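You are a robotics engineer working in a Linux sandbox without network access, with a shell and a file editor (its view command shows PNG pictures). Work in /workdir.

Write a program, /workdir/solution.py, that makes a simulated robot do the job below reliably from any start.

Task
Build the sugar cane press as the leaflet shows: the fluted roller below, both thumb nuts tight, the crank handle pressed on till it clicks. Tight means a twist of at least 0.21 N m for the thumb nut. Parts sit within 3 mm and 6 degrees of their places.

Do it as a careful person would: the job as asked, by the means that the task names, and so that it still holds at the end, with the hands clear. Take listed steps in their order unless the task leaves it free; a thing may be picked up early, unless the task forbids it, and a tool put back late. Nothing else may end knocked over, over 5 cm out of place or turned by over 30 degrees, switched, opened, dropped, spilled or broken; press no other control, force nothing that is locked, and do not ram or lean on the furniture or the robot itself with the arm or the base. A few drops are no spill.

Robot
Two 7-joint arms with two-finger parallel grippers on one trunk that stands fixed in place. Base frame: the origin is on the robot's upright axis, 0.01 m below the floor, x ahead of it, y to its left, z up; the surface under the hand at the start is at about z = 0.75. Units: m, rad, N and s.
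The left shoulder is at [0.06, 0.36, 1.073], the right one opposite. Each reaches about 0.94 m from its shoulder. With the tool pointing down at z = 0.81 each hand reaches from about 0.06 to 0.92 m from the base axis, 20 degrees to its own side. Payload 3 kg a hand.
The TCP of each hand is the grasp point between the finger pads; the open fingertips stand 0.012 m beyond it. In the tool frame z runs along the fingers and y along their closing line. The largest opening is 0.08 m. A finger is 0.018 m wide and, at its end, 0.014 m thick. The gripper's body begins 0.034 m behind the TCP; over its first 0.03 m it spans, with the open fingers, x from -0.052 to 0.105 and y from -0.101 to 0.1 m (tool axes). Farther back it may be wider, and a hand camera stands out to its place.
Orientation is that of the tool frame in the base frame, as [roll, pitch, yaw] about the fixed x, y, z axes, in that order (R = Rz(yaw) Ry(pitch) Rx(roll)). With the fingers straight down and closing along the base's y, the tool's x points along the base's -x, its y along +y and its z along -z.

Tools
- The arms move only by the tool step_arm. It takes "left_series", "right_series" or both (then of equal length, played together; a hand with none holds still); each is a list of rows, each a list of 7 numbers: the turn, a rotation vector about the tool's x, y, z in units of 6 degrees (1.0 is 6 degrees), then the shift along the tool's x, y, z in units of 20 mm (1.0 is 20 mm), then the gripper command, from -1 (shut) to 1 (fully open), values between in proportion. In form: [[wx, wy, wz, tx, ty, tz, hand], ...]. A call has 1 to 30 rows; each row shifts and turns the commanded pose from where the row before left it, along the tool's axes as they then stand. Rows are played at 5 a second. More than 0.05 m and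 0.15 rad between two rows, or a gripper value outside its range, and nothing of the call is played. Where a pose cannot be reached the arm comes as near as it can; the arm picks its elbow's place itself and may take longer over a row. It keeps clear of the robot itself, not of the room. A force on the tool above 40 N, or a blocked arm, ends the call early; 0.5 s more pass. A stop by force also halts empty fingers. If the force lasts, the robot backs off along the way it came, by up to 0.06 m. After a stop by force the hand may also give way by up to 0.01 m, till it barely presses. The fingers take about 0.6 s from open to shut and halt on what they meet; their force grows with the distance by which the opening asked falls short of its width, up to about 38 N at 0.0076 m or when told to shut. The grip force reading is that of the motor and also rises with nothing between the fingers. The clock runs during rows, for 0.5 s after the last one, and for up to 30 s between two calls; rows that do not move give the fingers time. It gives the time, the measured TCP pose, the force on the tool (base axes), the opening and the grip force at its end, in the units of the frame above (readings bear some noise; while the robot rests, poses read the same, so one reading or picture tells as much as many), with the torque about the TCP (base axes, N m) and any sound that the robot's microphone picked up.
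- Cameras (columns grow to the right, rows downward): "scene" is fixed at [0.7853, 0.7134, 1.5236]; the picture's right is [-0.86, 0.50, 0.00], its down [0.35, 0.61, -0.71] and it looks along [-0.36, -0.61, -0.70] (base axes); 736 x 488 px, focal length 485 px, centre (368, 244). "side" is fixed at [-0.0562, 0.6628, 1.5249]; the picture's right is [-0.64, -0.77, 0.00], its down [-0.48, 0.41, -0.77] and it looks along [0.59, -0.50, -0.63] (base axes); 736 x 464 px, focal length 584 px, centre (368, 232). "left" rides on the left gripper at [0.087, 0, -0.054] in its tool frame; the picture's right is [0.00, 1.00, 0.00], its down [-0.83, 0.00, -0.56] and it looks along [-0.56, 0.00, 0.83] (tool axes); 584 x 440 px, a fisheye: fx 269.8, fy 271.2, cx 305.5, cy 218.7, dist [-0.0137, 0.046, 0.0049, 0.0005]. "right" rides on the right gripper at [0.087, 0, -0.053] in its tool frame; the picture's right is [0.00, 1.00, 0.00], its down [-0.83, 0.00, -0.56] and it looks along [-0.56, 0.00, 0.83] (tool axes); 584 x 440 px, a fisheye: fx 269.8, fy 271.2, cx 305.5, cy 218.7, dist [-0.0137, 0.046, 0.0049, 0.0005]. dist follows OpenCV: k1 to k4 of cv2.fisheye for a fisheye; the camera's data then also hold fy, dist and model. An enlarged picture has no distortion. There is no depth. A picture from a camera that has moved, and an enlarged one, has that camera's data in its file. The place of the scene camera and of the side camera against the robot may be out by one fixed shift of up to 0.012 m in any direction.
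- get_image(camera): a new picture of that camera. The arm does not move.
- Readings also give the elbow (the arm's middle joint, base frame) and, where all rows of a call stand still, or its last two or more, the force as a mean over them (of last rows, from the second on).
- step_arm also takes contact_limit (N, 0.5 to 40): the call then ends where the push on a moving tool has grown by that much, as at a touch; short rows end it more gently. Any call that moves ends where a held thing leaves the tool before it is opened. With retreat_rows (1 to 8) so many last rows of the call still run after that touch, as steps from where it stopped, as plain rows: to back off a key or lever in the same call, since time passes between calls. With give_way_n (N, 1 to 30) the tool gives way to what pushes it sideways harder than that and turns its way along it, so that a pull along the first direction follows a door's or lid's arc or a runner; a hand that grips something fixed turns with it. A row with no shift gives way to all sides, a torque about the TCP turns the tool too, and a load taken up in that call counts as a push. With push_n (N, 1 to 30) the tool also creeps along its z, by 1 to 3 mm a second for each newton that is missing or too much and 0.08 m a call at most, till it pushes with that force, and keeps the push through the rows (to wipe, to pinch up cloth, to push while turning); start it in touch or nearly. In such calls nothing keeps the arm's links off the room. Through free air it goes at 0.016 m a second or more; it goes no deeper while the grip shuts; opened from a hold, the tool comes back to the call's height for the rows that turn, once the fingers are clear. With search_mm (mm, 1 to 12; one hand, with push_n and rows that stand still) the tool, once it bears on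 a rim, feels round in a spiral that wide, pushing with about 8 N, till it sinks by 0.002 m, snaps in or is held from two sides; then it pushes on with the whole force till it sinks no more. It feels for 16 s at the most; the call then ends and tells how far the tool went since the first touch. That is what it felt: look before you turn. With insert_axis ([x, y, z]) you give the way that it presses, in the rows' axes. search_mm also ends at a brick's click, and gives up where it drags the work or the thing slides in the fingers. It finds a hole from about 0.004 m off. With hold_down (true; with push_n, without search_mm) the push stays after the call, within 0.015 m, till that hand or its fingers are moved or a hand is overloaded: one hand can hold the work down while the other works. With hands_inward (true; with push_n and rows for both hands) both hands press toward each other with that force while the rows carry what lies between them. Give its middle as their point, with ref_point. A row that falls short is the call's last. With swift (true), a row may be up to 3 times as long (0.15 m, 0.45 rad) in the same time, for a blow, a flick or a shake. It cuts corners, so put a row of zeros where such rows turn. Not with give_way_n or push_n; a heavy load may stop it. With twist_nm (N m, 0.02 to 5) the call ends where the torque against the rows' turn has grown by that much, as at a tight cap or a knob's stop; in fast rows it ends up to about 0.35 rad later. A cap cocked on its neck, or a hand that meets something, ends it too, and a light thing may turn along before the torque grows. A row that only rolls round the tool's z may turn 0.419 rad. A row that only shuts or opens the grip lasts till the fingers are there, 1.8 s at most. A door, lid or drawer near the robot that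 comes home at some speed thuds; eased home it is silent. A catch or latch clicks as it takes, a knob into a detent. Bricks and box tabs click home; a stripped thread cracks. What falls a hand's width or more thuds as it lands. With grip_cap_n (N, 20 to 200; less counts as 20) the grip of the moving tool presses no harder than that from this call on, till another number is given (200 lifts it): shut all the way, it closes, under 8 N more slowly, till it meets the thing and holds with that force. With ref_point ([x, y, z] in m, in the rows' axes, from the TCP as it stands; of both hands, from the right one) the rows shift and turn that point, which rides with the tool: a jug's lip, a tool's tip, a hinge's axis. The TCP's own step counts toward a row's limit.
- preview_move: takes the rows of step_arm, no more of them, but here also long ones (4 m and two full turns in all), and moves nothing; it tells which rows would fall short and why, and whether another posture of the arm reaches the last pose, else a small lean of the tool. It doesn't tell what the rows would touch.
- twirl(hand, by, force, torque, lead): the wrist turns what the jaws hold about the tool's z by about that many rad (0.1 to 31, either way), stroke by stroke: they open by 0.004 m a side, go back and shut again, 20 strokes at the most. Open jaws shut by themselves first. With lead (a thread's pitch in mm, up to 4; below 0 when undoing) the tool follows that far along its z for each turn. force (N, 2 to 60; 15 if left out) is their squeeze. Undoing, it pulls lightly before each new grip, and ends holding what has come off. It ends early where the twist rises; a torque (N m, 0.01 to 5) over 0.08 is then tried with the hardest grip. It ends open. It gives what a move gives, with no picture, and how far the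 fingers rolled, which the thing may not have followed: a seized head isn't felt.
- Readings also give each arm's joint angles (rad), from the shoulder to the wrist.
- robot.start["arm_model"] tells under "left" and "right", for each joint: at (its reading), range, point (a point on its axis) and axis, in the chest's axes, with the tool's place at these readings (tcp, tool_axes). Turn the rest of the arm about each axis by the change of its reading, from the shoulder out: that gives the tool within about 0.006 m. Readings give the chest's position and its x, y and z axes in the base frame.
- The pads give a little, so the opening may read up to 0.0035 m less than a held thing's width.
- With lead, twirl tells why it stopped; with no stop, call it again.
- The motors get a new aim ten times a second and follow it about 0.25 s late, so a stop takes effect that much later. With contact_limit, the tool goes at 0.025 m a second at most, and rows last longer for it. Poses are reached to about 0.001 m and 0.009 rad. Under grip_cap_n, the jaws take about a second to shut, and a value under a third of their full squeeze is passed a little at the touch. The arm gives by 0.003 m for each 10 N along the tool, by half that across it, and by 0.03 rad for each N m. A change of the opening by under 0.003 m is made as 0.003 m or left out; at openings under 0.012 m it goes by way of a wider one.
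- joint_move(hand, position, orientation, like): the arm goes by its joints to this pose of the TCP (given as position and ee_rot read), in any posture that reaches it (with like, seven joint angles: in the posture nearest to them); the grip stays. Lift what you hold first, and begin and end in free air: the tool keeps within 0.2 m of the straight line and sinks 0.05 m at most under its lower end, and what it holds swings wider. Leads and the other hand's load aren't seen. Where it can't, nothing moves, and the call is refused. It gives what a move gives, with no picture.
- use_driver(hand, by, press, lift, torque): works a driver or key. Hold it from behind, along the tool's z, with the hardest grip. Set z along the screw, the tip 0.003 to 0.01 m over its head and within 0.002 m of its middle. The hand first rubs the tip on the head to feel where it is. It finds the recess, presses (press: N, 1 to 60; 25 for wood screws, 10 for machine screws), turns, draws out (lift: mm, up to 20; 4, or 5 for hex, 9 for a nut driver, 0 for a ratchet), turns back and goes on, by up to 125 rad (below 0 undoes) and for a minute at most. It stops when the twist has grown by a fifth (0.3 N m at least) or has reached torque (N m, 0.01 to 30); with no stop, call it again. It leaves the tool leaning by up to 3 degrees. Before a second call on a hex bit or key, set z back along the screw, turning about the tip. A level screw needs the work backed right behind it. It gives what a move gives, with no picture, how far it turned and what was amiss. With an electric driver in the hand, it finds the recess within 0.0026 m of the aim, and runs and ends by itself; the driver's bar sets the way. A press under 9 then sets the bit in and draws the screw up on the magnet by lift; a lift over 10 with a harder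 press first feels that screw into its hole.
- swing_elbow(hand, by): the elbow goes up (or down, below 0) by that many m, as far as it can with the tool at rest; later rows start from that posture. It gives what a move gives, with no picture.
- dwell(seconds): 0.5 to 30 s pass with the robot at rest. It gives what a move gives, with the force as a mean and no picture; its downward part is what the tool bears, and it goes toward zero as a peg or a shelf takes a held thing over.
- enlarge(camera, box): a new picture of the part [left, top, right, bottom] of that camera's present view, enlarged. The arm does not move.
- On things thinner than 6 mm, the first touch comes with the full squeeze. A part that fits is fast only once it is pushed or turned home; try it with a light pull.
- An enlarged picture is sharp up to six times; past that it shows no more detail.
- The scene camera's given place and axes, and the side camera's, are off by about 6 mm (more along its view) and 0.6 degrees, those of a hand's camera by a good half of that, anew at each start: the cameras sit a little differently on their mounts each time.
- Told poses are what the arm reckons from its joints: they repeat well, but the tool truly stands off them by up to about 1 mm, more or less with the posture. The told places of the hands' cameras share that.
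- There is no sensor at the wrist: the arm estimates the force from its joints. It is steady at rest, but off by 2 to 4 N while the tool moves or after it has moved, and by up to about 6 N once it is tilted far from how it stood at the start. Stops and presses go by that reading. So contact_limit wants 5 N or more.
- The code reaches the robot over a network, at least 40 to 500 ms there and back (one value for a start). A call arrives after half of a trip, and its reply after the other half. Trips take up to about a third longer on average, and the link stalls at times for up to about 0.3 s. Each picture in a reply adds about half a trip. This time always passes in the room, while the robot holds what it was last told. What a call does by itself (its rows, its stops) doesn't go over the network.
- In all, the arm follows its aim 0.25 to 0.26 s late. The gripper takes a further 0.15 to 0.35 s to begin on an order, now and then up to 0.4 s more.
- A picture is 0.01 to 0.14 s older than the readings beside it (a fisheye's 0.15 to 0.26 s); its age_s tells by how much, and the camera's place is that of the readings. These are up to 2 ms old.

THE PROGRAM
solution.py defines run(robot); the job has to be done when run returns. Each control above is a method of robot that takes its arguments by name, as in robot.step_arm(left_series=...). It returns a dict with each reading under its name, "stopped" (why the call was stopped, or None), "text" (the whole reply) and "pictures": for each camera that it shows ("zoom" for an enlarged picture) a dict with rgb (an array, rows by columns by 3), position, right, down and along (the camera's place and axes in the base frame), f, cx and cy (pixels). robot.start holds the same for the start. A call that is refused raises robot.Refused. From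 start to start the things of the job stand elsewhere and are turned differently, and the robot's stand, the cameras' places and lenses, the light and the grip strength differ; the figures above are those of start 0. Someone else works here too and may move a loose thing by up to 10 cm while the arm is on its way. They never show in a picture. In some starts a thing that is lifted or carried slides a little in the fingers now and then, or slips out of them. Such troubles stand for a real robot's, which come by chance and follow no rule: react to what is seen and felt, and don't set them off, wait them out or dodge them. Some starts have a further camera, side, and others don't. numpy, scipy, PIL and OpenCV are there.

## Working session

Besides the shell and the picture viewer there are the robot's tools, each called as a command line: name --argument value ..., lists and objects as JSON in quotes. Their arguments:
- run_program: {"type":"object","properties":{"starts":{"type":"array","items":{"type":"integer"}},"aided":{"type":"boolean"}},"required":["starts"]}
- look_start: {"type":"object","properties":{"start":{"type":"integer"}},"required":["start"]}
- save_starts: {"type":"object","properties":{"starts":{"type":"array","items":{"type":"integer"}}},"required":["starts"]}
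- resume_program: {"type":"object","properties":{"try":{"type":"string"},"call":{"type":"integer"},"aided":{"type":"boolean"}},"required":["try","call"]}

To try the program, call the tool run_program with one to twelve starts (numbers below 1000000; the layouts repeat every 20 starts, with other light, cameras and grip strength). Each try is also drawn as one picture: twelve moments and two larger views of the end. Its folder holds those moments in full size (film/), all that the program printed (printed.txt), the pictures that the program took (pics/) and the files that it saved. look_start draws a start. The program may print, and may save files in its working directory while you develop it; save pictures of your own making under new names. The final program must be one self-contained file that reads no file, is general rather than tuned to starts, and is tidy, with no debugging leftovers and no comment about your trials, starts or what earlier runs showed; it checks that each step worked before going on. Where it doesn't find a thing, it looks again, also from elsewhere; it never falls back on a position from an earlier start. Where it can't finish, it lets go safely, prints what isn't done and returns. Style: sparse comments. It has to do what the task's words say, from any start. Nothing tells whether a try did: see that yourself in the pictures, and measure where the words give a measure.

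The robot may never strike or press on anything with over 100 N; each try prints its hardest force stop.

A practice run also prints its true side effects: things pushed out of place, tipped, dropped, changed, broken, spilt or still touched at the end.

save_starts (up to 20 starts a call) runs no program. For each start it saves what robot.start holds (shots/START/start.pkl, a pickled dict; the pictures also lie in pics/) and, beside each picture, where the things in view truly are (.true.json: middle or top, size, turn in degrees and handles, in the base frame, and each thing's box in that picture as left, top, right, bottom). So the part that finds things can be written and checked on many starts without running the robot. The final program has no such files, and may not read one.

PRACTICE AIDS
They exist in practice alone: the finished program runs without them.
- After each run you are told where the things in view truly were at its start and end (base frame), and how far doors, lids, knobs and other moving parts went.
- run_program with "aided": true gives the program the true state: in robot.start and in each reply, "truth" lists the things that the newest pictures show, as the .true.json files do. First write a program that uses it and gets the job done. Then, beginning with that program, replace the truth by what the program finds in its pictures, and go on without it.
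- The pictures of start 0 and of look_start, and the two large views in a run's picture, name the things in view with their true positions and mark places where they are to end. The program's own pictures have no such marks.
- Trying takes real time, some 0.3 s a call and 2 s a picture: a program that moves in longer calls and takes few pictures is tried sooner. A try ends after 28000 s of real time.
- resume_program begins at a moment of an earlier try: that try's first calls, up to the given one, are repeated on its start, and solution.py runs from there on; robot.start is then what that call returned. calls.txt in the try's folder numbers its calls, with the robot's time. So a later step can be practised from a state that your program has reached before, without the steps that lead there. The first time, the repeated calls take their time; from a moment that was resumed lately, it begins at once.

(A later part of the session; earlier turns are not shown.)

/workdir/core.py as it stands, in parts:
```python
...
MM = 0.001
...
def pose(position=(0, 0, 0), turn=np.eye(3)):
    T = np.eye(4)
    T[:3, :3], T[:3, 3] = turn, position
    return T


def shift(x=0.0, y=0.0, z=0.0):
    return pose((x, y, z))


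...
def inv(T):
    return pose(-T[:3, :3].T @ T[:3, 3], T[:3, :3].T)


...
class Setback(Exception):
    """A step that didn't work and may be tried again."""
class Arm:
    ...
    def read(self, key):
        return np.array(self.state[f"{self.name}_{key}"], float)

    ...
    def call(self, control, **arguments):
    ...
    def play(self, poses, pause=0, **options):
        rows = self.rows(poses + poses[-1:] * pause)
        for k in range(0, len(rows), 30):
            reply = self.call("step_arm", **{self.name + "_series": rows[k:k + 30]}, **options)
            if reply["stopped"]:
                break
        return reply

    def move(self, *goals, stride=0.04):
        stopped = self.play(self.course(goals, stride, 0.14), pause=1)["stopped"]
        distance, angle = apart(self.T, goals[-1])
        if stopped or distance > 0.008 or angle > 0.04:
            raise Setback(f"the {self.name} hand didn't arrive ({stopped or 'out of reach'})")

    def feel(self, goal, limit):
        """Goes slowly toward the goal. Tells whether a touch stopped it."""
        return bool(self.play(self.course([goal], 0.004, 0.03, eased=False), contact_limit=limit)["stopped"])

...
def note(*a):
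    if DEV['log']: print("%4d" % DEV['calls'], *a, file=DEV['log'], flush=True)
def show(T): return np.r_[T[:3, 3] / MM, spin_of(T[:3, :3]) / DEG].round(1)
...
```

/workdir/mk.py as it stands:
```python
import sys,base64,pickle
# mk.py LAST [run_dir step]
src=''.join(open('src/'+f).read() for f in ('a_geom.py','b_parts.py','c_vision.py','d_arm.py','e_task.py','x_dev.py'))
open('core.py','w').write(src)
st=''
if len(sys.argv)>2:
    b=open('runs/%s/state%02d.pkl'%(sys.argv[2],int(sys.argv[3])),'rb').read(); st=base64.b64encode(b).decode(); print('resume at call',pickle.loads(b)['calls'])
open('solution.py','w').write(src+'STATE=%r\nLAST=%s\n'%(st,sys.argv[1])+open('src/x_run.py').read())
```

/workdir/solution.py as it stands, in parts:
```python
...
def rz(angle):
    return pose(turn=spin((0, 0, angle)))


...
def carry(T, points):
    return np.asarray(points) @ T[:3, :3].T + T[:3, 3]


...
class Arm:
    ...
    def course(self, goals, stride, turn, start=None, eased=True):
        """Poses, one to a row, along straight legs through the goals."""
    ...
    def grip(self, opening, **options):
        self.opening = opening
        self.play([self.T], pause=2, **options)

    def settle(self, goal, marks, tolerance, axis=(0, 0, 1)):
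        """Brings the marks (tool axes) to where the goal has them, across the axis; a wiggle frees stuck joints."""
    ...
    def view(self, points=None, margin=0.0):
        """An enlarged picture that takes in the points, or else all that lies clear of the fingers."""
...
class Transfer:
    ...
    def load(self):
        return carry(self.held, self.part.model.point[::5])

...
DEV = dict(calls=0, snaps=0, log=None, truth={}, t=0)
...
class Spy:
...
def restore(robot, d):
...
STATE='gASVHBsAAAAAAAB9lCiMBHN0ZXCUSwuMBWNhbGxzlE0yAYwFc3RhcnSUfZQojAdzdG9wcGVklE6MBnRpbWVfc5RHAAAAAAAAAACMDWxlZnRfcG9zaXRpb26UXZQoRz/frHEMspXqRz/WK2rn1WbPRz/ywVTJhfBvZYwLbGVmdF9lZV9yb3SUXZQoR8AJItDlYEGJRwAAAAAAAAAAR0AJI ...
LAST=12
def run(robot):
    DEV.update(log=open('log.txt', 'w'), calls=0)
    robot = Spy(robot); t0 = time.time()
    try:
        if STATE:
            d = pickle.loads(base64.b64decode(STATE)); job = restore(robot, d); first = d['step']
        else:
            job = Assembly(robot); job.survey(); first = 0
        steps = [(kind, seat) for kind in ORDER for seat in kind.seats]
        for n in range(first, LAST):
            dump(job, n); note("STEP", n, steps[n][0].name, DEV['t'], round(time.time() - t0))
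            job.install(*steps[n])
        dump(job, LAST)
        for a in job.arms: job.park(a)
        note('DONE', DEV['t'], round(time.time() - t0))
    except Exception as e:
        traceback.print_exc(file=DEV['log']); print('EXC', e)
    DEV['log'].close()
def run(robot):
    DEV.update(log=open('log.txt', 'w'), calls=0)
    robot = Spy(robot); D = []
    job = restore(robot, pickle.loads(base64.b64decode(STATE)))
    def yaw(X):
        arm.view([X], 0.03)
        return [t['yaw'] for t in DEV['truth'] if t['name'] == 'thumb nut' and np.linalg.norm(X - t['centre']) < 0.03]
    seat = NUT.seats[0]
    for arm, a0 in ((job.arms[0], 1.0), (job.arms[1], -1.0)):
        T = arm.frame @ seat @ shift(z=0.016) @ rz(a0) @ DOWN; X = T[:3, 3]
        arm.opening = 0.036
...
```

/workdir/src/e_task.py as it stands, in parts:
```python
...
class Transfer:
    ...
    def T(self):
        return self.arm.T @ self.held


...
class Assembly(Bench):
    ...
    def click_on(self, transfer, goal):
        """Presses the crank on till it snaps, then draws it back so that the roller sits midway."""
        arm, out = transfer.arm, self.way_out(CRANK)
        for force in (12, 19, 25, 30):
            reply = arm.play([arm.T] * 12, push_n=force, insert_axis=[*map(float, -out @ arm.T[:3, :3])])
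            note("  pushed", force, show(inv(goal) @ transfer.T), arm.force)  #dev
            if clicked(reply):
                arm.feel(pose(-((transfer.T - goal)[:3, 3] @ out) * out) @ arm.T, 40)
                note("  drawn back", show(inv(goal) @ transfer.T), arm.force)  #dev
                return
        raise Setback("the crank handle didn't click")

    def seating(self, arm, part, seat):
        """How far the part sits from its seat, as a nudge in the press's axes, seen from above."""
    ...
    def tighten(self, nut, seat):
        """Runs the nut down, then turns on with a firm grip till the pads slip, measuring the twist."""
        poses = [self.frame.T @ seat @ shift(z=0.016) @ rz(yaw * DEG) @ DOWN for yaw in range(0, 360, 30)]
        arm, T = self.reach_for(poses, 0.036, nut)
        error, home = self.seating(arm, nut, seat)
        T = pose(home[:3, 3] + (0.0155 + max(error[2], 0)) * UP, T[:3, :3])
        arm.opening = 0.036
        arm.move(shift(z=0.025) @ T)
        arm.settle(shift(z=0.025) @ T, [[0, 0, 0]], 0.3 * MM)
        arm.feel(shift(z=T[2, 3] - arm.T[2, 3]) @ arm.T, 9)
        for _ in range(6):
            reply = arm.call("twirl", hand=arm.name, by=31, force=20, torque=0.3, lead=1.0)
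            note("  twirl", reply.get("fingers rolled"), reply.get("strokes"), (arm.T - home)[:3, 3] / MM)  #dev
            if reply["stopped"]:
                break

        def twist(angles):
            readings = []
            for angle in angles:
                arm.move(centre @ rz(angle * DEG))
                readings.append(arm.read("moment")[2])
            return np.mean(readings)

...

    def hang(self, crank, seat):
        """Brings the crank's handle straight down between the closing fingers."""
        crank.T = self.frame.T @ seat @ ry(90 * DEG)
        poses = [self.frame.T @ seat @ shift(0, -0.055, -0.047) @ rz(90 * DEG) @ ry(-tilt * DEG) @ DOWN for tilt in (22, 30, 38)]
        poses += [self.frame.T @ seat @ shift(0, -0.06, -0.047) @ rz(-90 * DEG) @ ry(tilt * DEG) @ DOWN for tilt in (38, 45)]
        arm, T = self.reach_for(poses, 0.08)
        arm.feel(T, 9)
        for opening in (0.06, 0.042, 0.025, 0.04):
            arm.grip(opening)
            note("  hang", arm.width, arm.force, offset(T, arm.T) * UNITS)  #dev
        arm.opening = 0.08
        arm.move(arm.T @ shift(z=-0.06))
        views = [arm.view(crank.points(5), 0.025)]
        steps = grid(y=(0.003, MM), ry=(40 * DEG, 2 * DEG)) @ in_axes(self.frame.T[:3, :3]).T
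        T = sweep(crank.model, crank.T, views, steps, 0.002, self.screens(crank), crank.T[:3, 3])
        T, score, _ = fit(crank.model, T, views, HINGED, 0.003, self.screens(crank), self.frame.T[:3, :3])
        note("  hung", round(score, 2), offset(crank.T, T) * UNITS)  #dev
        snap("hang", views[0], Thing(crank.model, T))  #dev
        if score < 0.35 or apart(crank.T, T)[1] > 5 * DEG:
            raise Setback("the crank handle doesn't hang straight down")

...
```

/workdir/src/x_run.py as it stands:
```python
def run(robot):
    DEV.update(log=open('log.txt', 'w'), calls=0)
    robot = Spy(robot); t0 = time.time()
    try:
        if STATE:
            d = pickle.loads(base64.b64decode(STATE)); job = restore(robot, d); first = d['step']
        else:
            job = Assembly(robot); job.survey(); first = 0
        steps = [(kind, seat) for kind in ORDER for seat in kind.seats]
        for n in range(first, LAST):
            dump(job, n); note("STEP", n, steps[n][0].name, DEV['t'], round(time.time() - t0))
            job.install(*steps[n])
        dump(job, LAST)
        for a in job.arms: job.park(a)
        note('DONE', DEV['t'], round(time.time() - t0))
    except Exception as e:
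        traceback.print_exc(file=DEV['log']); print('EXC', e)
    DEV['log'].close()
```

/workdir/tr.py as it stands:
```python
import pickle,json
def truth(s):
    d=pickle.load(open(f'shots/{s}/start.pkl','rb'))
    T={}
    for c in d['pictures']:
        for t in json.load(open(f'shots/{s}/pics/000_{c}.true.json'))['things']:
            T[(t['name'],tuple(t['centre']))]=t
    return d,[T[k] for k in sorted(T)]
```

View /workdir/start0/pics/000_scene.png

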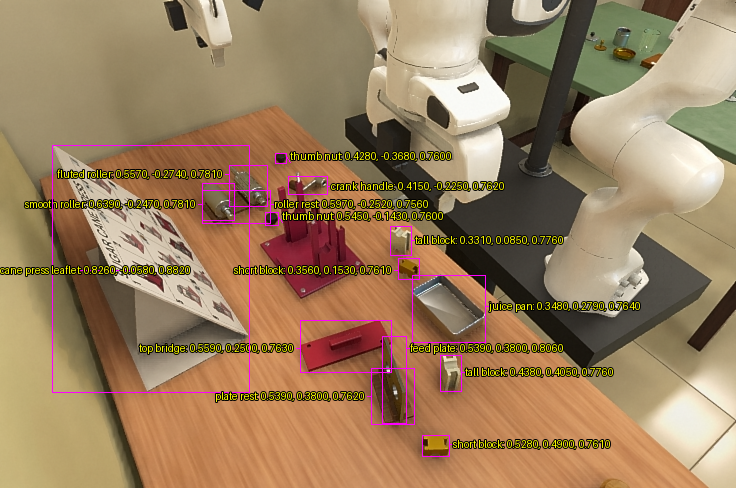

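```bash
cd /workdir && cut -c1-260 runs/015_start0/log.txt | tail -62; echo; cut -c1-420 runs/016_start0/log.txt | tail -30; cat runs/016_start0/printed.txt | tail -20 | cut -c1-400
```

```text
 312   torque 0.21
 334   torque 0.1
 335 SETBACK the thumb nut isn't tight
 340   seated 0.73 [ 0.2 -0.3 -0.  -0.   0.   0.1] high 0.29 [-0.  -0.1  2.5  0.  -0.1 -0. ]
 347 STOP twirl the twist at the wrist rose to the torque asked for
 347   twirl 0.017 2 [ 0.24  0.01 15.67]
 369   torque 0.17
 391   torque 0.26
 413   torque 0.43
 416   seated 0.73 [-0.  -0.3 -0.   0.   0.   0. ] high 0.73 [-0.1 -0.1  0.2  0.1  0.  -0. ]
 416 STEP 9 thumb nut 850.0 387
 416   plan right 10 0 0 cost 1.01 rooms 6.1 3.3 slide 0 [ 0.   -0.    0.    4.51]
 419   sighted 0.66 [-1.1  -0.09 -0.23  0.01  0.01 -2.93]
 421   sighted 0.66 [ 0.33 -0.02  0.29  0.    0.    0.66]
 424   gripped [ 0.54  0.52  0.74 -0.14 -0.11  0.09] width 26.5 38.1
 427   in hand 0.72 [ 0.11 -0.18 -0.33 -0.02 -0.01  0.01]  0.62 [-3.33 -0.13  1.43  0.01 -3.95  0.  ]
 427   frame 0.9 [-0.29 -0.16  0.21  0.02 -0.    0.02]
 431   in hand 0.69 [-0.17  0.1   0.22 -0.04  0.46  0.  ]  0.5 [-6.88  0.06  3.65  0.03 -7.67  0.01]
 431   frame 0.88 [-0.55 -0.03 -0.08 -0.    0.01  0.01]
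 434   settled [-0.1  0.2 18.9  0.1 -0.1 -0.2] [-0.5 -2.1 -0.8]
 435   lowered [ 0.2 -0.1  6.5  0.1 -0.1 -0.2] [-0.5 -2.9  1.1] wanted 0
 439   seated 0.22 [ 0.7 -0.1 -0.  -0.  -0.   0. ] high 0.75 [0.  0.  6.2 0.  0.  0. ]
 443   seated 0.24 [ 0.7 -0.1 -0.  -0.   0.   0. ] high 0.76 [ 0.   0.   6.1 -0.   0.1  0. ]
 449   twirl 16.93 6 [-0.33 -0.21 18.66]
 450   twirl 15.708 6 [-0.53  0.29 15.86]
 451 STOP twirl the twist at the wrist rose to the torque asked for
 451   twirl 4.992 4 [-0.83  0.09 14.86]
 473   torque 0.35
 476   seated 0.71 [ 0.1 -0.1 -0.   0.   0.   0. ] high 0.72 [ 0.1 -0.1  0.   0.1  0.1 -0. ]
 476 STEP 10 feed plate 1093.1 577
 476   plan left 0 0 11 cost 0.75 rooms 8.0 2.0 slide 24 [ -0.    -0.    -0.   -85.49]
 480   sighted 0.76 [-0.41  0.13  0.03 -0.02 -0.03 -0.06]
 482   sighted 0.86 [0.34 0.08 0.02 0.01 0.02 0.04]
 485   gripped [ 0.28  0.03  0.73 -0.21  0.2  -0.42] width 4.8 38.3
 489   in hand 0.92 [ 0.12  0.71 -1.27 -0.42 -0.02  0.24]  0.9 [-5.3   0.33  0.33 -0.3  -1.82 -0.01]
 489   frame 0.89 [-0.35  0.4   0.11  0.02 -0.    0.12]
 493   in hand 0.89 [ 0.72 -0.3  -0.77  0.13  0.21  0.11]  0.89 [ 0.72 -0.3  -0.77  0.13  0.21  0.11]
 493   frame 0.89 [-0.62  0.16  0.2   0.02 -0.03  0.06]
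 496   settled [ 0.4  0.2 49.1  0.2 -0.1  0.1] [ 0.8 -1.3 -1.4]
 497   lowered [ 0.3  0.4 26.3  0.2 -0.1  0.1] [ 1.8 -0.3 -0.4] wanted 26
 501   seated 0.94 [ 0.6 -0.5  0.  -0.  -0.1  0.1] high 0.96 [0.5 0.  1.1 0.1 0.  0.1]
 501 STEP 11 crank handle 1133.6 620
 501   plan left 0 0 11 cost 0.29 rooms 5.1 8.0 slide 0 [ -0.    -0.    -0.   -85.49]
 504   sighted 0.79 [-1.15  0.03 -0.27  0.03  0.07 -0.37]
 506   sighted 0.81 [-0.17  0.08 -0.22  0.01  0.05 -0.06]
 509   gripped [ 0.02 -0.14  0.16  0.06 -0.05  0.13] width 22.5 38.2
 512   in hand 0.76 [-0.2  -0.01 -0.09 -0.01  0.5   0.19]  0.76 [-0.2  -0.01 -0.09 -0.01  0.5   0.19]
 512   frame 0.95 [-1.13  0.   -0.66  0.02 -0.   -0.  ]
 516   in hand 0.76 [-0.12 -0.07 -0.34  0.07 -0.06 -0.19]  0.76 [-0.12 -0.07 -0.34  0.07 -0.06 -0.19]
 516   frame 0.95 [-0.98  0.12 -0.95  0.02  0.01 -0.02]
 519   settled [  0.3 -18.9  -0.3  -0.1  -0.   -0. ] [ 0.9 -1.3 -1. ]
 520   lowered [-0.4  1.2 -0.  -0.1  0.   0.1] [ 1.8 -6.  -0.4] wanted 0
 521   pushed 12 [-0.5  1.6  0.3 -0.2 -0.1  0.2] [  3.64 -11.3   -1.39]
 522 SOUND heard snap
 522   pushed 19 [-0.2  2.9  0.8 -0.5 -0.4  0.2] [  7.06 -17.72  -3.88]
 523   drawn back [-0.2  2.8  0.7 -0.5 -0.2 -0.1] [  3.5 -11.1  -2.7]
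 530   hang 0.0598 [ 0.09 -0.88 -0.54] [-0.4  -0.02  0.22 -0.03  0.19  0.2 ]
 531   hang 0.0419 [-0.09 -1.3  -0.44] [-0.4  -0.12  0.22 -0.03  0.19 -0.32]
 532   hang 0.0248 [ 0.61 -1.72 -0.19] [-0.4  -0.12  0.22 -0.03  0.19  0.2 ]
 533   hang 0.0398 [ 0.52 -1.71 -0.25] [-0.4  -0.12  0.22 -0.03  0.19 -0.32]
 535   hung 0.79 [-1.27  2.8  -0.27  0.12 -0.58 -0.01]
 536 DONE 1198.8 678

 322 0.1 0.035 2 True [91.0]
 323 STOP twirl the twist at the wrist rose to the torque asked for
 324 0.15 0.192 2 True [74.0]
 325 STOP twirl the twist at the wrist rose to the torque asked for
 326 0.21 0.017 2 True [73.0]
 327 STOP twirl the twist at the wrist rose to the torque asked for
 328 0.25 0.017 2 True [67.0]
 329 STOP twirl the twist at the wrist rose to the torque asked for
 330 0.3 0.0 2 True [67.0]
 331 STOP twirl the twist at the wrist rose to the torque asked for
 332 0.4 1.676 2 True [65.0]
 334 0.5 3.002 2 False [64.0]
 336 0.7 3.002 3 False [62.0]
 349 [-128.0]
 350 STOP twirl the twist at the wrist rose to the torque asked for
 351 0.06 2.409 5 True [93.0]
 352 STOP twirl the twist at the wrist rose to the torque asked for
 353 0.1 0.035 2 True [87.0]
 354 STOP twirl the twist at the wrist rose to the torque asked for
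 355 0.15 0.035 2 True [84.0]
 356 STOP twirl the twist at the wrist rose to the torque asked for
 357 0.21 0.017 2 True [80.0]
 358 STOP twirl the twist at the wrist rose to the torque asked for
 359 0.25 0.017 2 True [76.0]
 360 STOP twirl the twist at the wrist rose to the torque asked for
 361 0.3 0.035 2 True [72.0]
 362 STOP twirl the twist at the wrist rose to the torque asked for
 363 0.4 0.192 2 True [67.0]
 365 0.5 3.002 3 False [65.0]
 367 0.7 3.002 3 False [61.0]
```

```bash
cd /workdir && python3 - <<'EOF'
s=open('src/e_task.py').read()
a=s.index('        for _ in range(6):\n            reply = arm.call("twirl"')
b=s.index('    def hang(self')
s=s[:a]+'''
        def resists(angle, torque):
            reply = arm.call("twirl", hand=arm.name, by=angle, force=20, torque=torque, lead=1.0)
            note("  twirl", torque, reply.get("fingers rolled"), reply.get("strokes"), (arm.T - home)[:3, 3] / MM, arm.force)  #dev
            return "twist" in str(reply["stopped"])

        any(resists(14, 0.28) for _ in range(3))
        tight = resists(1, 0.34) or resists(1, 0.28) or resists(1, 0.24)
        arm.move(shift(z=0.05) @ arm.T)
        if not tight or self.seating(arm, nut, seat)[0][2] > 2 * MM:
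            raise Setback("the thumb nut isn't tight")

'''+s[b:]
s=s.replace('"""Runs the nut down, then turns on with a firm grip till the pads slip, measuring the twist."""','"""Runs the nut down and turns on till it resists with well over the twist asked for."""')
s=s.replace('''                arm.feel(pose(-((transfer.T - goal)[:3, 3] @ out) * out) @ arm.T, 40)
                note("  drawn back", show(inv(goal) @ transfer.T), arm.force)  #dev
                return
''','''                midway = arm.T[:3, 3] @ out + 2 * MM
                for _ in range(5):
                    if midway - arm.T[:3, 3] @ out > 0.6 * MM and arm.force @ out > -3:
                        arm.play([pose((midway - arm.T[:3, 3] @ out) * out) @ arm.T], pause=2)
                        note("  drawn back", show(inv(goal) @ transfer.T), arm.force)  #dev
                return
''')
open('src/e_task.py','w').write(s)
EOF
python3 mk.py 12
```

```text
(no output)
```

run_program --starts '[1,2,3]'

```text
start 1: the program ran to its end; ended at 1018 s after 384 calls; force stops 0; side effects: none; picture: runs/017_start1/film.png
truly, at the start (base frame, m): juice pan middle [0.428, 0.194, 0.745], turned -123.0 degrees; fluted roller middle [0.44, -0.473, 0.763], turned 173.0 degrees; smooth roller middle [0.524, -0.456, 0.763], turned 177.0 degrees; tall block middle [0.496, -0.034, 0.758], turned 161.0 degrees; short block middle [0.393, -0.152, 0.743], turned 20.0 degrees; tall block middle [0.348, 0.053, 0.758], turned 178.0 degrees; short block middle [0.428, -0.023, 0.743], turned -120.0 degrees; top bridge middle [0.651, -0.082, 0.744], turned -77.0 degrees; feed plate middle [0.681, 0.129, 0.787], turned -118.0 degrees; thumb nut middle [0.42, -0.094, 0.741], turned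 167.0 degrees; thumb nut middle [0.372, -0.267, 0.741], turned -144.0 degrees; crank handle middle [0.308, -0.542, 0.743], turned -23.0 degrees; plate rest middle [0.681, 0.129, 0.743], turned -118.0 degrees
truly, at the end (base frame, m): juice pan middle [0.522, -0.217, 0.753], turned 85.0 degrees; fluted roller middle [0.52, -0.233, 0.811], turned 175.0 degrees; smooth roller middle [0.522, -0.217, 0.864], turned -5.0 degrees; tall block middle [0.516, -0.281, 0.838], turned 85.0 degrees; short block middle [0.516, -0.281, 0.876], turned 85.0 degrees; tall block middle [0.527, -0.152, 0.838], turned 85.0 degrees; short block middle [0.528, -0.152, 0.876], turned 84.0 degrees; top bridge middle [0.522, -0.218, 0.902], turned -95.0 degrees; feed plate middle [0.476, -0.213, 0.838], turned 85.0 degrees; thumb nut middle [0.496, -0.28, 0.907], turned 27.0 degrees; thumb nut middle [0.547, -0.154, 0.907], turned 172.0 degrees; crank handle middle [0.511, -0.344, 0.786], turned -5.0 degrees

start 2: the program ran to its end; ended at 230 s after 122 calls; force stops 0; side effects: none; picture: runs/017_start2/film.png
truly, at the start (base frame, m): juice pan middle [0.366, 0.317, 0.754], turned -178.0 degrees; fluted roller middle [0.547, -0.32, 0.772], turned 149.0 degrees; smooth roller middle [0.631, -0.34, 0.772], turned 152.0 degrees; tall block middle [0.329, -0.142, 0.767], turned -152.0 degrees; short block middle [0.312, 0.197, 0.752], turned -113.0 degrees; tall block middle [0.558, 0.046, 0.767], turned -125.0 degrees; short block middle [0.462, 0.067, 0.752], turned -12.0 degrees; top bridge middle [0.439, 0.154, 0.753], turned 22.0 degrees; feed plate middle [0.57, 0.231, 0.796], turned -101.0 degrees; thumb nut middle [0.614, -0.084, 0.75],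 turned -37.0 degrees; thumb nut middle [0.347, -0.038, 0.75], turned -59.0 degrees; crank handle middle [0.395, -0.334, 0.752], turned -16.0 degrees; plate rest middle [0.57, 0.231, 0.752], turned -101.0 degrees; cane press leaflet middle [0.807, -0.041, 0.873], turned -84.0 degrees; roller rest middle [0.593, -0.322, 0.747], turned -115.0 degrees
truly, at the end (base frame, m): juice pan middle [0.488, -0.101, 0.762], turned 95.0 degrees; fluted roller middle [0.489, -0.118, 0.82], turned 4.0 degrees; smooth roller middle [0.631, -0.34, 0.772], turned 159.0 degrees; tall block middle [0.482, -0.036, 0.847], turned 95.0 degrees; short block middle [0.312, 0.197, 0.752], turned -113.0 degrees; tall block middle [0.558, 0.046, 0.767], turned -125.0 degrees; short block middle [0.462, 0.067, 0.752], turned -12.0 degrees; top bridge middle [0.439, 0.154, 0.753], turned 22.0 degrees; feed plate middle [0.57, 0.231, 0.796], turned -101.0 degrees; thumb nut middle [0.614, -0.084, 0.75], turned -37.0 degrees; thumb nut middle [0.347, -0.038, 0.75], turned -59.0 degrees; crank handle middle [0.395, -0.334, 0.752], turned -16.0 degrees; cane press leaflet middle [0.807, -0.041, 0.873], turned -84.0 degrees; plate rest middle [0.57, 0.231, 0.752], turned -101.0 degrees; roller rest middle [0.593, -0.322, 0.747], turned -115.0 degrees
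Trying again: the tall block can't be taken to its seat.
Trying again: the tall block can't be taken to its seat.
Trying again: the tall block can't be taken to its seat.
Trying again: the tall block can't be taken to its seat.
Trying again: the tall block can't be taken to its seat.
Trying again: the tall block can't be taken to its seat.
Trying again: the tall block can't be taken to its seat.
EXC the tall block couldn't be fitted

start 3: the program ran to its end; ended at 1039 s after 383 calls; force stops 0; side effects: none; picture: runs/017_start3/film.png
truly, at the start (base frame, m): juice pan middle [0.476, 0.138, 0.758], turned 35.0 degrees; fluted roller middle [0.55, -0.503, 0.775], turned 171.0 degrees; smooth roller middle [0.635, -0.49, 0.775], turned 174.0 degrees; tall block middle [0.686, -0.157, 0.77], turned 22.0 degrees; short block middle [0.702, -0.078, 0.755], turned -66.0 degrees; tall block middle [0.538, -0.067, 0.77], turned -168.0 degrees; short block middle [0.476, -0.074, 0.755], turned 49.0 degrees; top bridge middle [0.636, 0.015, 0.757], turned -4.0 degrees; feed plate middle [0.635, 0.182, 0.8], turned -108.0 degrees; thumb nut middle [0.406, -0.086, 0.754], turned -43.0 degrees; thumb nut middle [0.389, -0.362, 0.754], turned 80.0 degrees; crank handle middle [0.434, -0.615, 0.756], turned -41.0 degrees; cane press leaflet middle [0.811, -0.384, 0.876], turned -95.0 degrees; plate rest middle [0.635, 0.182, 0.756], turned -108.0 degrees; roller rest middle [0.593, -0.488, 0.75], turned -93.0 degrees
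truly, at the end (base frame, m): juice pan middle [0.53, -0.227, 0.766], turned 86.0 degrees; fluted roller middle [0.528, -0.243, 0.823], turned 176.0 degrees; smooth roller middle [0.529, -0.227, 0.876], turned -4.0 degrees; tall block middle [0.533, -0.162, 0.85], turned 86.0 degrees; short block middle [0.533, -0.162, 0.888], turned -94.0 degrees; tall block middle [0.524, -0.292, 0.85], turned -94.0 degrees; short block middle [0.525, -0.292, 0.888], turned -94.0 degrees; top bridge middle [0.53, -0.228, 0.914], turned -94.0 degrees; feed plate middle [0.483, -0.224, 0.85], turned 86.0 degrees; thumb nut middle [0.554, -0.163, 0.919], turned -44.0 degrees; thumb nut middle [0.505, -0.29, 0.919], turned 92.0 degrees; crank handle middle [0.52, -0.355, 0.798], turned -4.0 degrees
```

```bash
cd /workdir; for s in 1 2 3; do echo == $s; grep -E "STEP|plan|SLID|SETBACK|ELBOW|SOUND|PREVIEW|REFUSED|twirl|drawn|hung|DONE|settle tries" runs/017_start$s/log.txt | cut -c1-170; done
```

```text
== 1
  53 STEP 0 juice pan 69.1 61
  53   plan right 0 0 110 cost 1.02 rooms 8.0 4.5 slide 0 [ 0.   -0.    0.   84.89]
  77 STEP 1 fluted roller 125.9 104
  77   plan right 0 0 22 cost 0.86 rooms 7.5 6.8 slide 0 [ 0.   -0.    0.   84.89]
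  98 STEP 2 tall block 159.2 136
  98   plan left 0 0 14 cost 0.36 rooms 8.0 2.9 slide 4 [  -1.25  -13.94   -0.   -185.11]
  98   plan left 0 0 14 cost 0.36 rooms 8.0 2.9 slide 4 [  -1.25  -13.94   -0.   -185.11]
 123 STEP 3 tall block 203.2 183
 123   plan right 0 0 3 cost 0.36 rooms 8.0 2.9 slide 4 [ 1.25 13.94  0.   -5.11]
 148 STEP 4 smooth roller 248.8 223
 148   plan right 0 0 0 cost 0.22 rooms 8.0 8.0 slide 0 [ 0.   -0.    0.   84.89]
 170 STEP 5 short block 281.6 253
 170   plan left 0 0 2 cost 0.48 rooms 8.0 2.1 slide 12 [-0.62 -6.97 -0.   -5.11]
 170   plan left 0 0 13 cost 0.66 rooms 8.0 2.1 slide 12 [   0.62    6.97    0.   -185.11]
 197 STEP 6 short block 330.0 290
 197   plan left 1 0 2 cost 0.66 rooms 8.0 2.1 slide 12 [-0.62 -6.97 -0.   -5.11]
 219 STEP 7 top bridge 363.3 317
 219   plan right 0 0 5 cost 0.53 rooms 6.6 8.0 slide 0 [-21.91   1.96   0.    84.89]
 240   settle tries 6 0.3
 245 STEP 8 thumb nut 406.7 350
 245   plan left 4 0 1 cost 0.48 rooms 5.9 4.0 slide 0 [   0.      0.      0.   -185.11]
 245   plan left 1 0 0 cost 0.37 rooms 6.3 4.0 slide 0 [-0.   -0.   -0.   -5.11]
 276   twirl 0.28 13.998 6 [ 0.   -0.29 19.22] [ 1.35 -0.59 -0.32]
 277   twirl 0.28 13.998 6 [-0.1  -0.49 17.02] [ 1.28 -1.31 -0.06]
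 278 STOP twirl the twist at the wrist rose to the torque asked for
 278   twirl 0.28 9.704 7 [-0.1  -0.59 15.92] [ 0.64 -0.34 -0.52]
 279   twirl 0.34 0.995 3 [-0.4  -0.39 15.92] [-0.08 -1.28 -0.64]
 280   twirl 0.28 0.995 2 [-0.1  -0.59 16.12] [ 1.09 -1.33 -0.54]
 281 STOP twirl the twist at the wrist rose to the torque asked for
 281   twirl 0.24 0.017 2 [-0.3  -0.49 16.02] [ 1.38 -0.88  0.71]
 284 STEP 9 thumb nut 672.0 563
 284   plan left 4 0 1 cost 0.48 rooms 5.9 4.0 slide 0 [   0.      0.      0.   -185.11]
 295   in hand 0.51 [-0.13  0.42 -0.25  0.02  0.59  0.01] SLID 0.59 [-0.03  0.51 -0.19  0.02  2.   -0.01]
 315   twirl 0.28 13.998 6 [ 0.22 -0.96 19.26] [0.59 0.08 0.58]
 316   twirl 0.28 13.998 6 [ 0.12  0.34 16.66] [ 0.6  -1.23 -0.54]
 317 STOP twirl the twist at the wrist rose to the torque asked for
 317   twirl 0.28 9.704 6 [ 0.42 -0.66 15.86] [ 0.46  0.03 -0.76]
 318   twirl 0.34 0.995 1 [-0.88  0.14 15.96] [ 0.34 -0.5  -0.21]
 319 STOP twirl the twist at the wrist rose to the torque asked for
 319   twirl 0.28 0.017 2 [-1.18  0.44 15.76] [-0.11 -0.81 -0.59]
 322 STEP 10 feed plate 903.9 760
 322   plan left 0 0 11 cost 0.72 rooms 8.0 2.7 slide 24 [ -0.     0.     0.   -95.11]
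 348 STEP 11 crank handle 947.4 801
 348   plan right 0 1 14 cost 1.09 rooms 3.0 8.0 slide 0 [ 15.97  18.24   0.   -97.59]
 367 SOUND heard snap
 368   drawn back [ 0.5  4.  -0.1 -0.2 -0.1  0.1] [  3.22 -15.31  -0.98]
 369   drawn back [ 0.7  3.9  0.  -0.2 -0.1  0.2] [  2.25 -12.37  -0.78]
 370   drawn back [ 0.6  3.9 -0.  -0.2 -0.1  0.1] [ 2.94 -9.29 -0.72]
 371   drawn back [ 0.6  3.4 -0.2 -0.  -0.  -0.3] [ 2.9  -7.41 -0.42]
 383   hung 0.89 [ 0.41  3.92 -0.01 -0.13 -1.08  0.05]
 384 DONE 1017.8 856
== 2
  53 STEP 0 juice pan 81.2 63
  53   plan right 0 0 110 cost 0.88 rooms 8.0 4.5 slide 0 [ 0.    0.    0.   94.53]
  65   in hand 0.78 [-0.91  0.02 -0.98  0.03 -0.64  0.49] SLID 0.91 [-0.5   0.28 -1.45 -0.1  -0.05 -0.05]
  74 STEP 1 fluted roller 134.9 105
  74   plan right 0 0 22 cost 0.47 rooms 8.0 6.8 slide 0 [ 0.    0.    0.   94.53]
  98 STEP 2 tall block 177.5 144
  98   plan left 0 0 14 cost 0.46 rooms 8.0 2.9 slide 4 [   1.11  -13.96    0.   -175.47]
 121 STEP 3 tall block 225.7 190
 121 SETBACK the tall block can't be taken to its seat
 122 SETBACK the tall block can't be taken to its seat
 122 SETBACK the tall block can't be taken to its seat
 122 SETBACK the tall block can't be taken to its seat
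 122 SETBACK the tall block can't be taken to its seat
 122 SETBACK the tall block can't be taken to its seat
 122 SETBACK the tall block can't be taken to its seat
== 3
  53 STEP 0 juice pan 69.9 57
  53   plan right 1 0 110 cost 0.91 rooms 8.0 4.5 slide 0 [ 0.   -0.    0.   85.74]
  79 STEP 1 fluted roller 127.4 103
  79   plan right 0 0 22 cost 0.46 rooms 8.0 6.8 slide 0 [ 0.   -0.    0.   85.74]
 100 STEP 2 tall block 160.5 131
 100   plan left 1 0 4 cost 0.36 rooms 8.0 2.5 slide 4 [ -1.04 -13.96  -0.    -4.26]
 100   plan left 0 0 14 cost 0.36 rooms 8.0 2.9 slide 4 [  -1.04  -13.96   -0.   -184.26]
 123 STEP 3 tall block 203.9 171
 123   plan right 1 0 3 cost 0.44 rooms 8.0 2.9 slide 4 [ 1.04 13.96  0.   -4.26]
 146 STEP 4 smooth roller 247.0 213
 146   plan right 0 0 0 cost 0.34 rooms 4.7 8.0 slide 0 [ 0.   -0.    0.   85.74]
 167 STEP 5 short block 280.4 243
 167   plan left 0 0 11 cost 0.36 rooms 8.0 2.5 slide 12 [   0.      0.      0.   -184.26]
 167   plan right 0 0 0 cost 0.36 rooms 8.0 2.5 slide 12 [-0.   -0.   -0.   -4.26]
 192 STEP 6 short block 316.7 272
 192   plan left 0 0 12 cost 0.48 rooms 8.0 2.1 slide 12 [  -0.52   -6.98   -0.   -184.26]
 214 STEP 7 top bridge 355.0 302
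 214   plan right 0 0 0 cost 0.00 rooms 8.0 8.0 slide 0 [ 0.   -0.    0.   85.74]
 239 STEP 8 thumb nut 400.1 335
 239   plan left 0 0 2 cost 0.50 rooms 5.8 4.0 slide 0 [ 0.   -0.    0.   40.74]
 239   plan left 5 0 2 cost 0.54 rooms 5.6 4.0 slide 0 [ 0.   -0.    0.   40.74]
 271   twirl 0.28 13.998 6 [-0.22 -0.49 18.32] [-1.48  0.35  2.34]
 272   twirl 0.28 13.998 6 [-0.32 -0.39 16.42] [-0.5  -0.31  1.27]
 273 STOP twirl the twist at the wrist rose to the torque asked for
 273   twirl 0.28 9.25 7 [-0.52 -0.39 15.52] [-1.23 -0.06  0.96]
 274   twirl 0.34 0.995 1 [-2.22 -0.79 15.62] [-1.38 -2.46  0.57]
 275   twirl 0.28 0.995 2 [-1.52  1.61 16.32] [-1.24 -0.05  1.32]
 276 STOP twirl the twist at the wrist rose to the torque asked for
 276   twirl 0.24 0.541 2 [-1.92  0.71 16.12] [-0.42 -0.55  0.43]
 279 STEP 9 thumb nut 668.8 562
 279   plan left 11 0 3 cost 0.55 rooms 5.6 4.0 slide 0 [  -0.      0.      0.   -139.26]
 310   twirl 0.28 13.998 6 [ 0.03 -0.98 19.62] [-0.8  -0.03  1.12]
 311   twirl 0.28 13.998 6 [ 0.43  0.72 18.22] [-1.52 -1.41  0.09]
 312 STOP twirl the twist at the wrist rose to the torque asked for
 312   twirl 0.28 9.704 6 [ 0.23 -0.58 16.92] [-2.09 -1.11  1.21]
 313   twirl 0.34 0.995 1 [ 1.33 -0.88 17.12] [-0.67 -0.41  2.8 ]
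 314   twirl 0.28 0.995 2 [ 0.43 -1.98 17.22] [-1.37  0.15  1.73]
 315 STOP twirl the twist at the wrist rose to the torque asked for
 315   twirl 0.24 0.035 2 [ 1.83 -0.68 17.42] [-0.09 -1.94  1.69]
 318 STEP 10 feed plate 919.6 774
 318   plan left 0 0 11 cost 0.72 rooms 8.0 2.7 slide 24 [ -0.     0.     0.   -94.26]
 345 STEP 11 crank handle 965.4 815
 345   plan right 0 1 11 cost 0.60 rooms 4.5 8.0 slide 0 [  1.49  19.94   0.   -94.26]
 365 SOUND heard snap
 366   drawn back [ 0.2  2.9 -0.3 -0.1 -0.1  0.4] [  1.   -15.52  -1.03]
 367   drawn back [ 0.2  2.8 -0.3 -0.1 -0.1  0.4] [  1.35 -11.43  -1.18]
 368   drawn back [ 0.1  2.9 -0.3 -0.1 -0.1  0.3] [ 1.7  -6.58 -1.3 ]
 369   drawn back [ 0.1  2.8 -0.3 -0.1 -0.1  0.3] [ 0.67 -3.45 -0.93]
 370   drawn back [-0.   2.8 -0.2 -0.1  0.  -0.2] [ 0.09  1.26 -0.57]
 382   hung 0.92 [-0.4   2.71  0.15 -0.11 -0.9   0.01]
 383 DONE 1039.4 866
```

View /workdir/runs/017_start1/film.png

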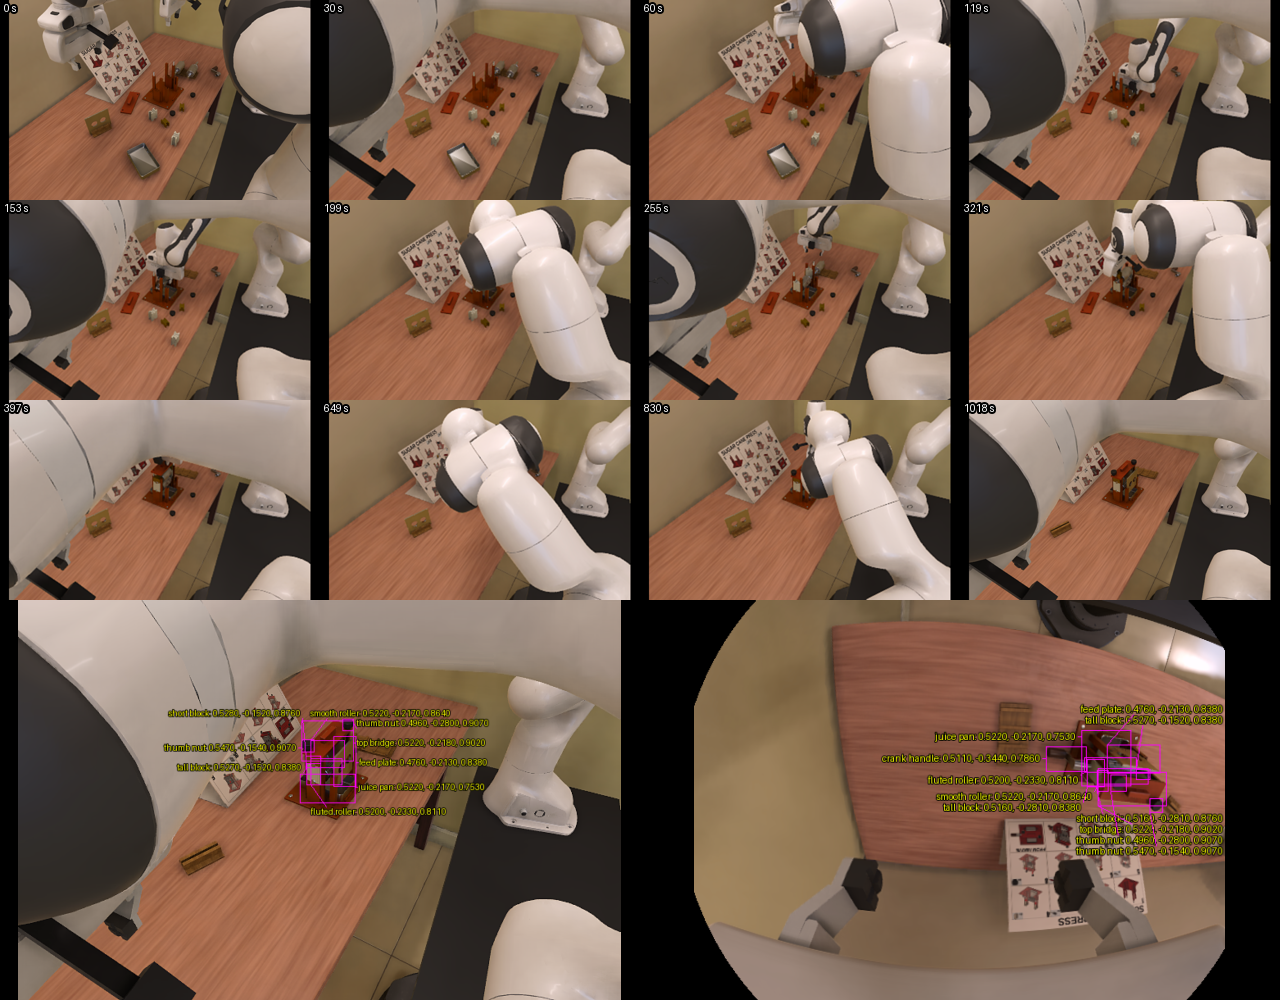

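```bash
cd /workdir && for s in 1 2 3; do grep -E "gripped" runs/017_start$s/log.txt | awk '{print $(NF-1), $NF}' | tr '\n' ';'; echo; done; grep -n "twirl" runs/017_start3/calls.txt | cut -c1-250; sed -n '/STEP 8/,/STEP 9/p' runs/017_start3/log.txt | cut -c1-170; cat t4.py off.py
```

```text
3.0 35.7;47.3 36.3;21.6 36.4;21.6 36.1;47.3 36.1;21.5 35.8;21.5 36.2;13.8 35.7;27.1 36.2;26.7 36.4;4.8 36.2;22.9 35.7;
3.0 31.3;47.3 31.7;21.7 31.6;
2.9 43.3;47.4 42.7;21.4 43.2;21.8 42.6;47.4 43.3;21.4 43.4;21.4 42.5;13.8 43.2;26.9 43.2;27.2 42.9;4.8 42.9;22.4 42.8;
271:271 503.7 s twirl
272:272 559.4 s twirl
273:273 618.5 s twirl
274:274 626.7 s twirl
275:275 643.9 s twirl
276:276 665.7 s twirl
310:310 767.5 s twirl
311:311 820.9 s twirl
312:312 871.2 s twirl
313:313 879.7 s twirl
314:314 895.9 s twirl
315:315 916.5 s twirl
 239 STEP 8 thumb nut 400.1 335
 239   plan left 0 0 2 cost 0.50 rooms 5.8 4.0 slide 0 [ 0.   -0.    0.   40.74]
 239   plan left 5 0 2 cost 0.54 rooms 5.6 4.0 slide 0 [ 0.   -0.    0.   40.74]
 243   sighted 0.63 [-0.05 -0.38  0.11  0.    0.   -1.52]
 245   sighted 0.71 [-0.14 -0.1   0.09 -0.01  0.   -0.44]
 248   gripped [-0.35 -0.8  -0.08  0.15 -0.03 -0.3 ] width 26.9 43.2
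 251   in hand 0.71 [-0.11  0.42 -0.37  0.07  0.27 -0.01]  0.38 [ -4.93   0.24   1.84   0.   -14.17  -0.01]
 251   frame 0.89 [-0.62  0.29  0.24  0.03 -0.   -0.04]
 255   in hand 0.7 [ 0.31 -0.13 -0.05 -0.05  0.14  0.01]  0.35 [ -4.56  -0.21   2.25  -0.   -11.91   0.  ]
 255   frame 0.87 [-0.69  0.22  0.52  0.02 -0.   -0.03]
 255   settled [ 0.1  0.2 19.1 -0.   0.3  0. ] [-2.  -1.1  2. ]
 256   lowered [ 0.  -0.1  5.9 -0.   0.3  0. ] [-1.3 -0.4  2.2] wanted 0
 260   seated 0.17 [ 2.1  2.2 -0.  -0.  -0.  -0.1] high 0.75 [-0.2  0.1  6.  -0.  -0.1 -0. ]
 264   seated 0.18 [ 0.1  0.4  0.   0.   0.  -0. ] high 0.7 [-0.   0.2  6.3 -0.1 -0.   0. ]
 271   twirl 0.28 13.998 6 [-0.22 -0.49 18.32] [-1.48  0.35  2.34]
 272   twirl 0.28 13.998 6 [-0.32 -0.39 16.42] [-0.5  -0.31  1.27]
 273 STOP twirl the twist at the wrist rose to the torque asked for
 273   twirl 0.28 9.25 7 [-0.52 -0.39 15.52] [-1.23 -0.06  0.96]
 274   twirl 0.34 0.995 1 [-2.22 -0.79 15.62] [-1.38 -2.46  0.57]
 275   twirl 0.28 0.995 2 [-1.52  1.61 16.32] [-1.24 -0.05  1.32]
 276 STOP twirl the twist at the wrist rose to the torque asked for
 276   twirl 0.24 0.541 2 [-1.92  0.71 16.12] [-0.42 -0.55  0.43]
 279   seated 0.75 [-0.8  0.5  0.  -0.  -0.   0. ] high 0.72 [-0.1  0.2  0.8 -0.1 -0.1  0. ]
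 279 STEP 9 thumb nut 668.8 562
from off import *
import core, types
from tr import truth
for d in sys.argv[1:]:
    F,V,T=load(d); S=[v for v in V if v.tag=='survey']
    st,_=truth(int(d.split('start')[1]))
    job=Assembly(types.SimpleNamespace(start=st)); job.frame=Thing(FRAME,levelled(F)); job.table=F[2,3]; job.fixed=[job.frame,find_leaflet(V,F)]
    t0=time.time(); job.take_stock(S); print(d,round(time.time()-t0,1),[(p.kind.name[:4],round(p.score,2),round(1000*min(np.linalg.norm(p.middle[:2]-t['centre'][:2]) for t in T if t['name']==p.kind.name))) for p in job.loose if p.score<0.68],len(job.loose))
    DEV['log']=sys.stdout
    for kind in ORDER:
        for seat in kind.seats:
            part=min((p for p in job.loose if p.kind is kind),key=lambda p:np.linalg.norm(p.middle-(F@seat)[:3,3]))
            t0=time.time(); print(kind.name[:6],end='')
            tr=next(job.transfers(part,[F@seat],holds_of(kind),kind.symmetries,kind.slide,(0,0,kind.stages[0])),None)
            if not tr: print(' NONE')
            job.loose.remove(part); part.T=F@seat; job.built.append(part)
    DEV['log']=None
import pickle,sys,time,glob,os,re
import numpy as np
np.set_printoptions(precision=2,suppress=True,linewidth=200)
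from core import *
def load(d):
    P,T=pickle.load(open(d+'/data.pkl','rb'))
    mounts={}
    txt=open(d+'/log.txt').read()
    for m in re.finditer(r'calibrated (\w+) \[(.*?)\] \[(.*?)\] \[(.*?)\]',txt,re.S):
        f=lambda s:np.array(s.split(),float)
        mounts[m[1]]=f(m[4])/1000; F=pose(f(m[2])/1000,spin(f(m[3])*DEG))
    V=[View(p['pic'],mounts[p['hand']],hand_screen(p['T'],p['width'])) for p in P]
    for v,p in zip(V,P): v.tag=p['tag']; v.rgb=p['pic']['rgb']
    return F,V,T
DIRS=sorted(glob.glob('runs/008_*')+glob.glob('runs/009_*'))
def overlay(view,things,scale=1):
    im=cv2.resize(np.ascontiguousarray(view.rgb[...,::-1]),None,fx=scale,fy=scale,interpolation=cv2.INTER_CUBIC)
    for t in things:
        o=Outline(t.model,t.T,view,(),5000)
        if len(o.points):
            for u,v in o.placed(t.T)[1]: cv2.circle(im,(int(round((u+.5)*scale-.5)),int(round((v+.5)*scale-.5))),0,(0,255,0),-1)
    return im
```

```bash
cd /workdir && python3 mk.py 9 017_start3 8 && python3 - <<'EOF'
s=open('solution.py').read()
s=s[:s.index('def run(robot):')]+'''
def run(robot):
    DEV.update(log=open('log.txt', 'w'), calls=0)
    robot = Spy(robot)
    d = pickle.loads(base64.b64decode(STATE)); job = restore(robot, d)
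    arm = job.arms[1]; arm.opening = 0.036
    def yaw(tag):
        arm.view(carry(arm.T, np.zeros((1, 3))), 0.03)
        note(tag, [(t.get('turn_deg', t.get('turn', t)), ) for t in DEV['truth'] if t['name'] == 'thumb nut' and t['centre'][2] > 0.85], show(arm.T))
    def tw(by, torque, force=20):
        r = arm.call("twirl", hand=arm.name, by=by, force=force, torque=torque, lead=1.0 if by > 0 else -1.0)
        note(r['text'][:330].replace('\\n', ' | '))
        yaw((by, torque, force, r.get('fingers rolled'), r.get('strokes')))
    try:
        centre = arm.T
        yaw('start')
        for _ in range(3): tw(14, 0.28)
        tw(1, 0.34); tw(1, 0.28); tw(1, 0.24)
        centre = shift(z=-0.006) @ centre
        for k in range(2):
            arm.move(centre @ rz(-0.5)); arm.settle(centre @ rz(-0.5), [[0, 0, 0]], 0.3 * MM)
            arm.grip(0.0); arm.play(arm.course([centre @ rz(0.5)], 0.01, 0.05), pause=2); note(arm.read('moment'), arm.width); arm.grip(0.036); yaw('firm')
        arm.move(centre)
        tw(-1.5, 1.0, 60)
        for q in (0.06, 0.15, 0.21, 0.28, 0.34): tw(3, q, 60)
    except Exception: traceback.print_exc(file=DEV['log'])
'''
open('solution.py','w').write(s)
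EOF
python3 -c "
import json;print(json.load(open('shots/3/pics/000_scene.true.json'))[:1])" 2>&1 | cut -c1-500; sed -n 266,272p runs/017_start3/calls.txt
```

```text
resume at call 239
Traceback (most recent call last):
  File "<string>", line 2, in <module>
    import json;print(json.load(open('shots/3/pics/000_scene.true.json'))[:1])
                      ~~~~~~~~~~~~~~~~~~~~~~~~~~~~~~~~~~~~~~~~~~~~~~~~~~~^^^^
KeyError: slice(None, 1, None)
266 443.9 s step_arm
267 445.3 s step_arm
268 446.7 s step_arm
269 448.1 s step_arm
270 450.1 s step_arm
271 503.7 s twirl
272 559.4 s twirl
```

```bash
cd /workdir && head -c 700 shots/3/pics/000_scene.true.json; cat tr.py
```

```text
{"time_s": 0.0, "things": [{"name": "juice pan", "centre": [0.476, 0.138, 0.758], "size": [0.082, 0.13, 0.028], "yaw": 35.0, "tilt": 0, "foot_top_z": [0.744, 0.772], "box": [396, 335, 478, 404]}, {"name": "fluted roller", "centre": [0.55, -0.503, 0.775], "size": [0.047, 0.047, 0.187], "yaw": 171.0, "tilt": 90, "foot_top_z": [0.752, 0.799], "box": [224, 138, 260, 192]}, {"name": "smooth roller", "centre": [0.635, -0.49, 0.775], "size": [0.047, 0.047, 0.152], "yaw": 174.0, "tilt": 90, "foot_top_z": [0.752, 0.799], "box": [192, 159, 225, 207]}, {"name": "tall block", "centre": [0.686, -0.157, 0.77], "size": [0.022, 0.038, 0.053], "yaw": 22.0, "tilt": 0, "foot_top_z": [0.744, 0.797], "box": [242import pickle,json
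def truth(s):
    d=pickle.load(open(f'shots/{s}/start.pkl','rb'))
    T={}
    for c in d['pictures']:
        for t in json.load(open(f'shots/{s}/pics/000_{c}.true.json'))['things']:
            T[(t['name'],tuple(t['centre']))]=t
    return d,[T[k] for k in sorted(T)]
```

```bash
cd /workdir && sed -i "s/(t.get('turn_deg', t.get('turn', t)), )/(t['yaw'], t['centre'][2])/" solution.py && grep -n "t\['yaw'\]" solution.py | cut -c1-200
```

```text
1488:        note(tag, [(t['yaw'], t['centre'][2]) for t in DEV['truth'] if t['name'] == 'thumb nut' and t['centre'][2] > 0.85], show(arm.T))
```

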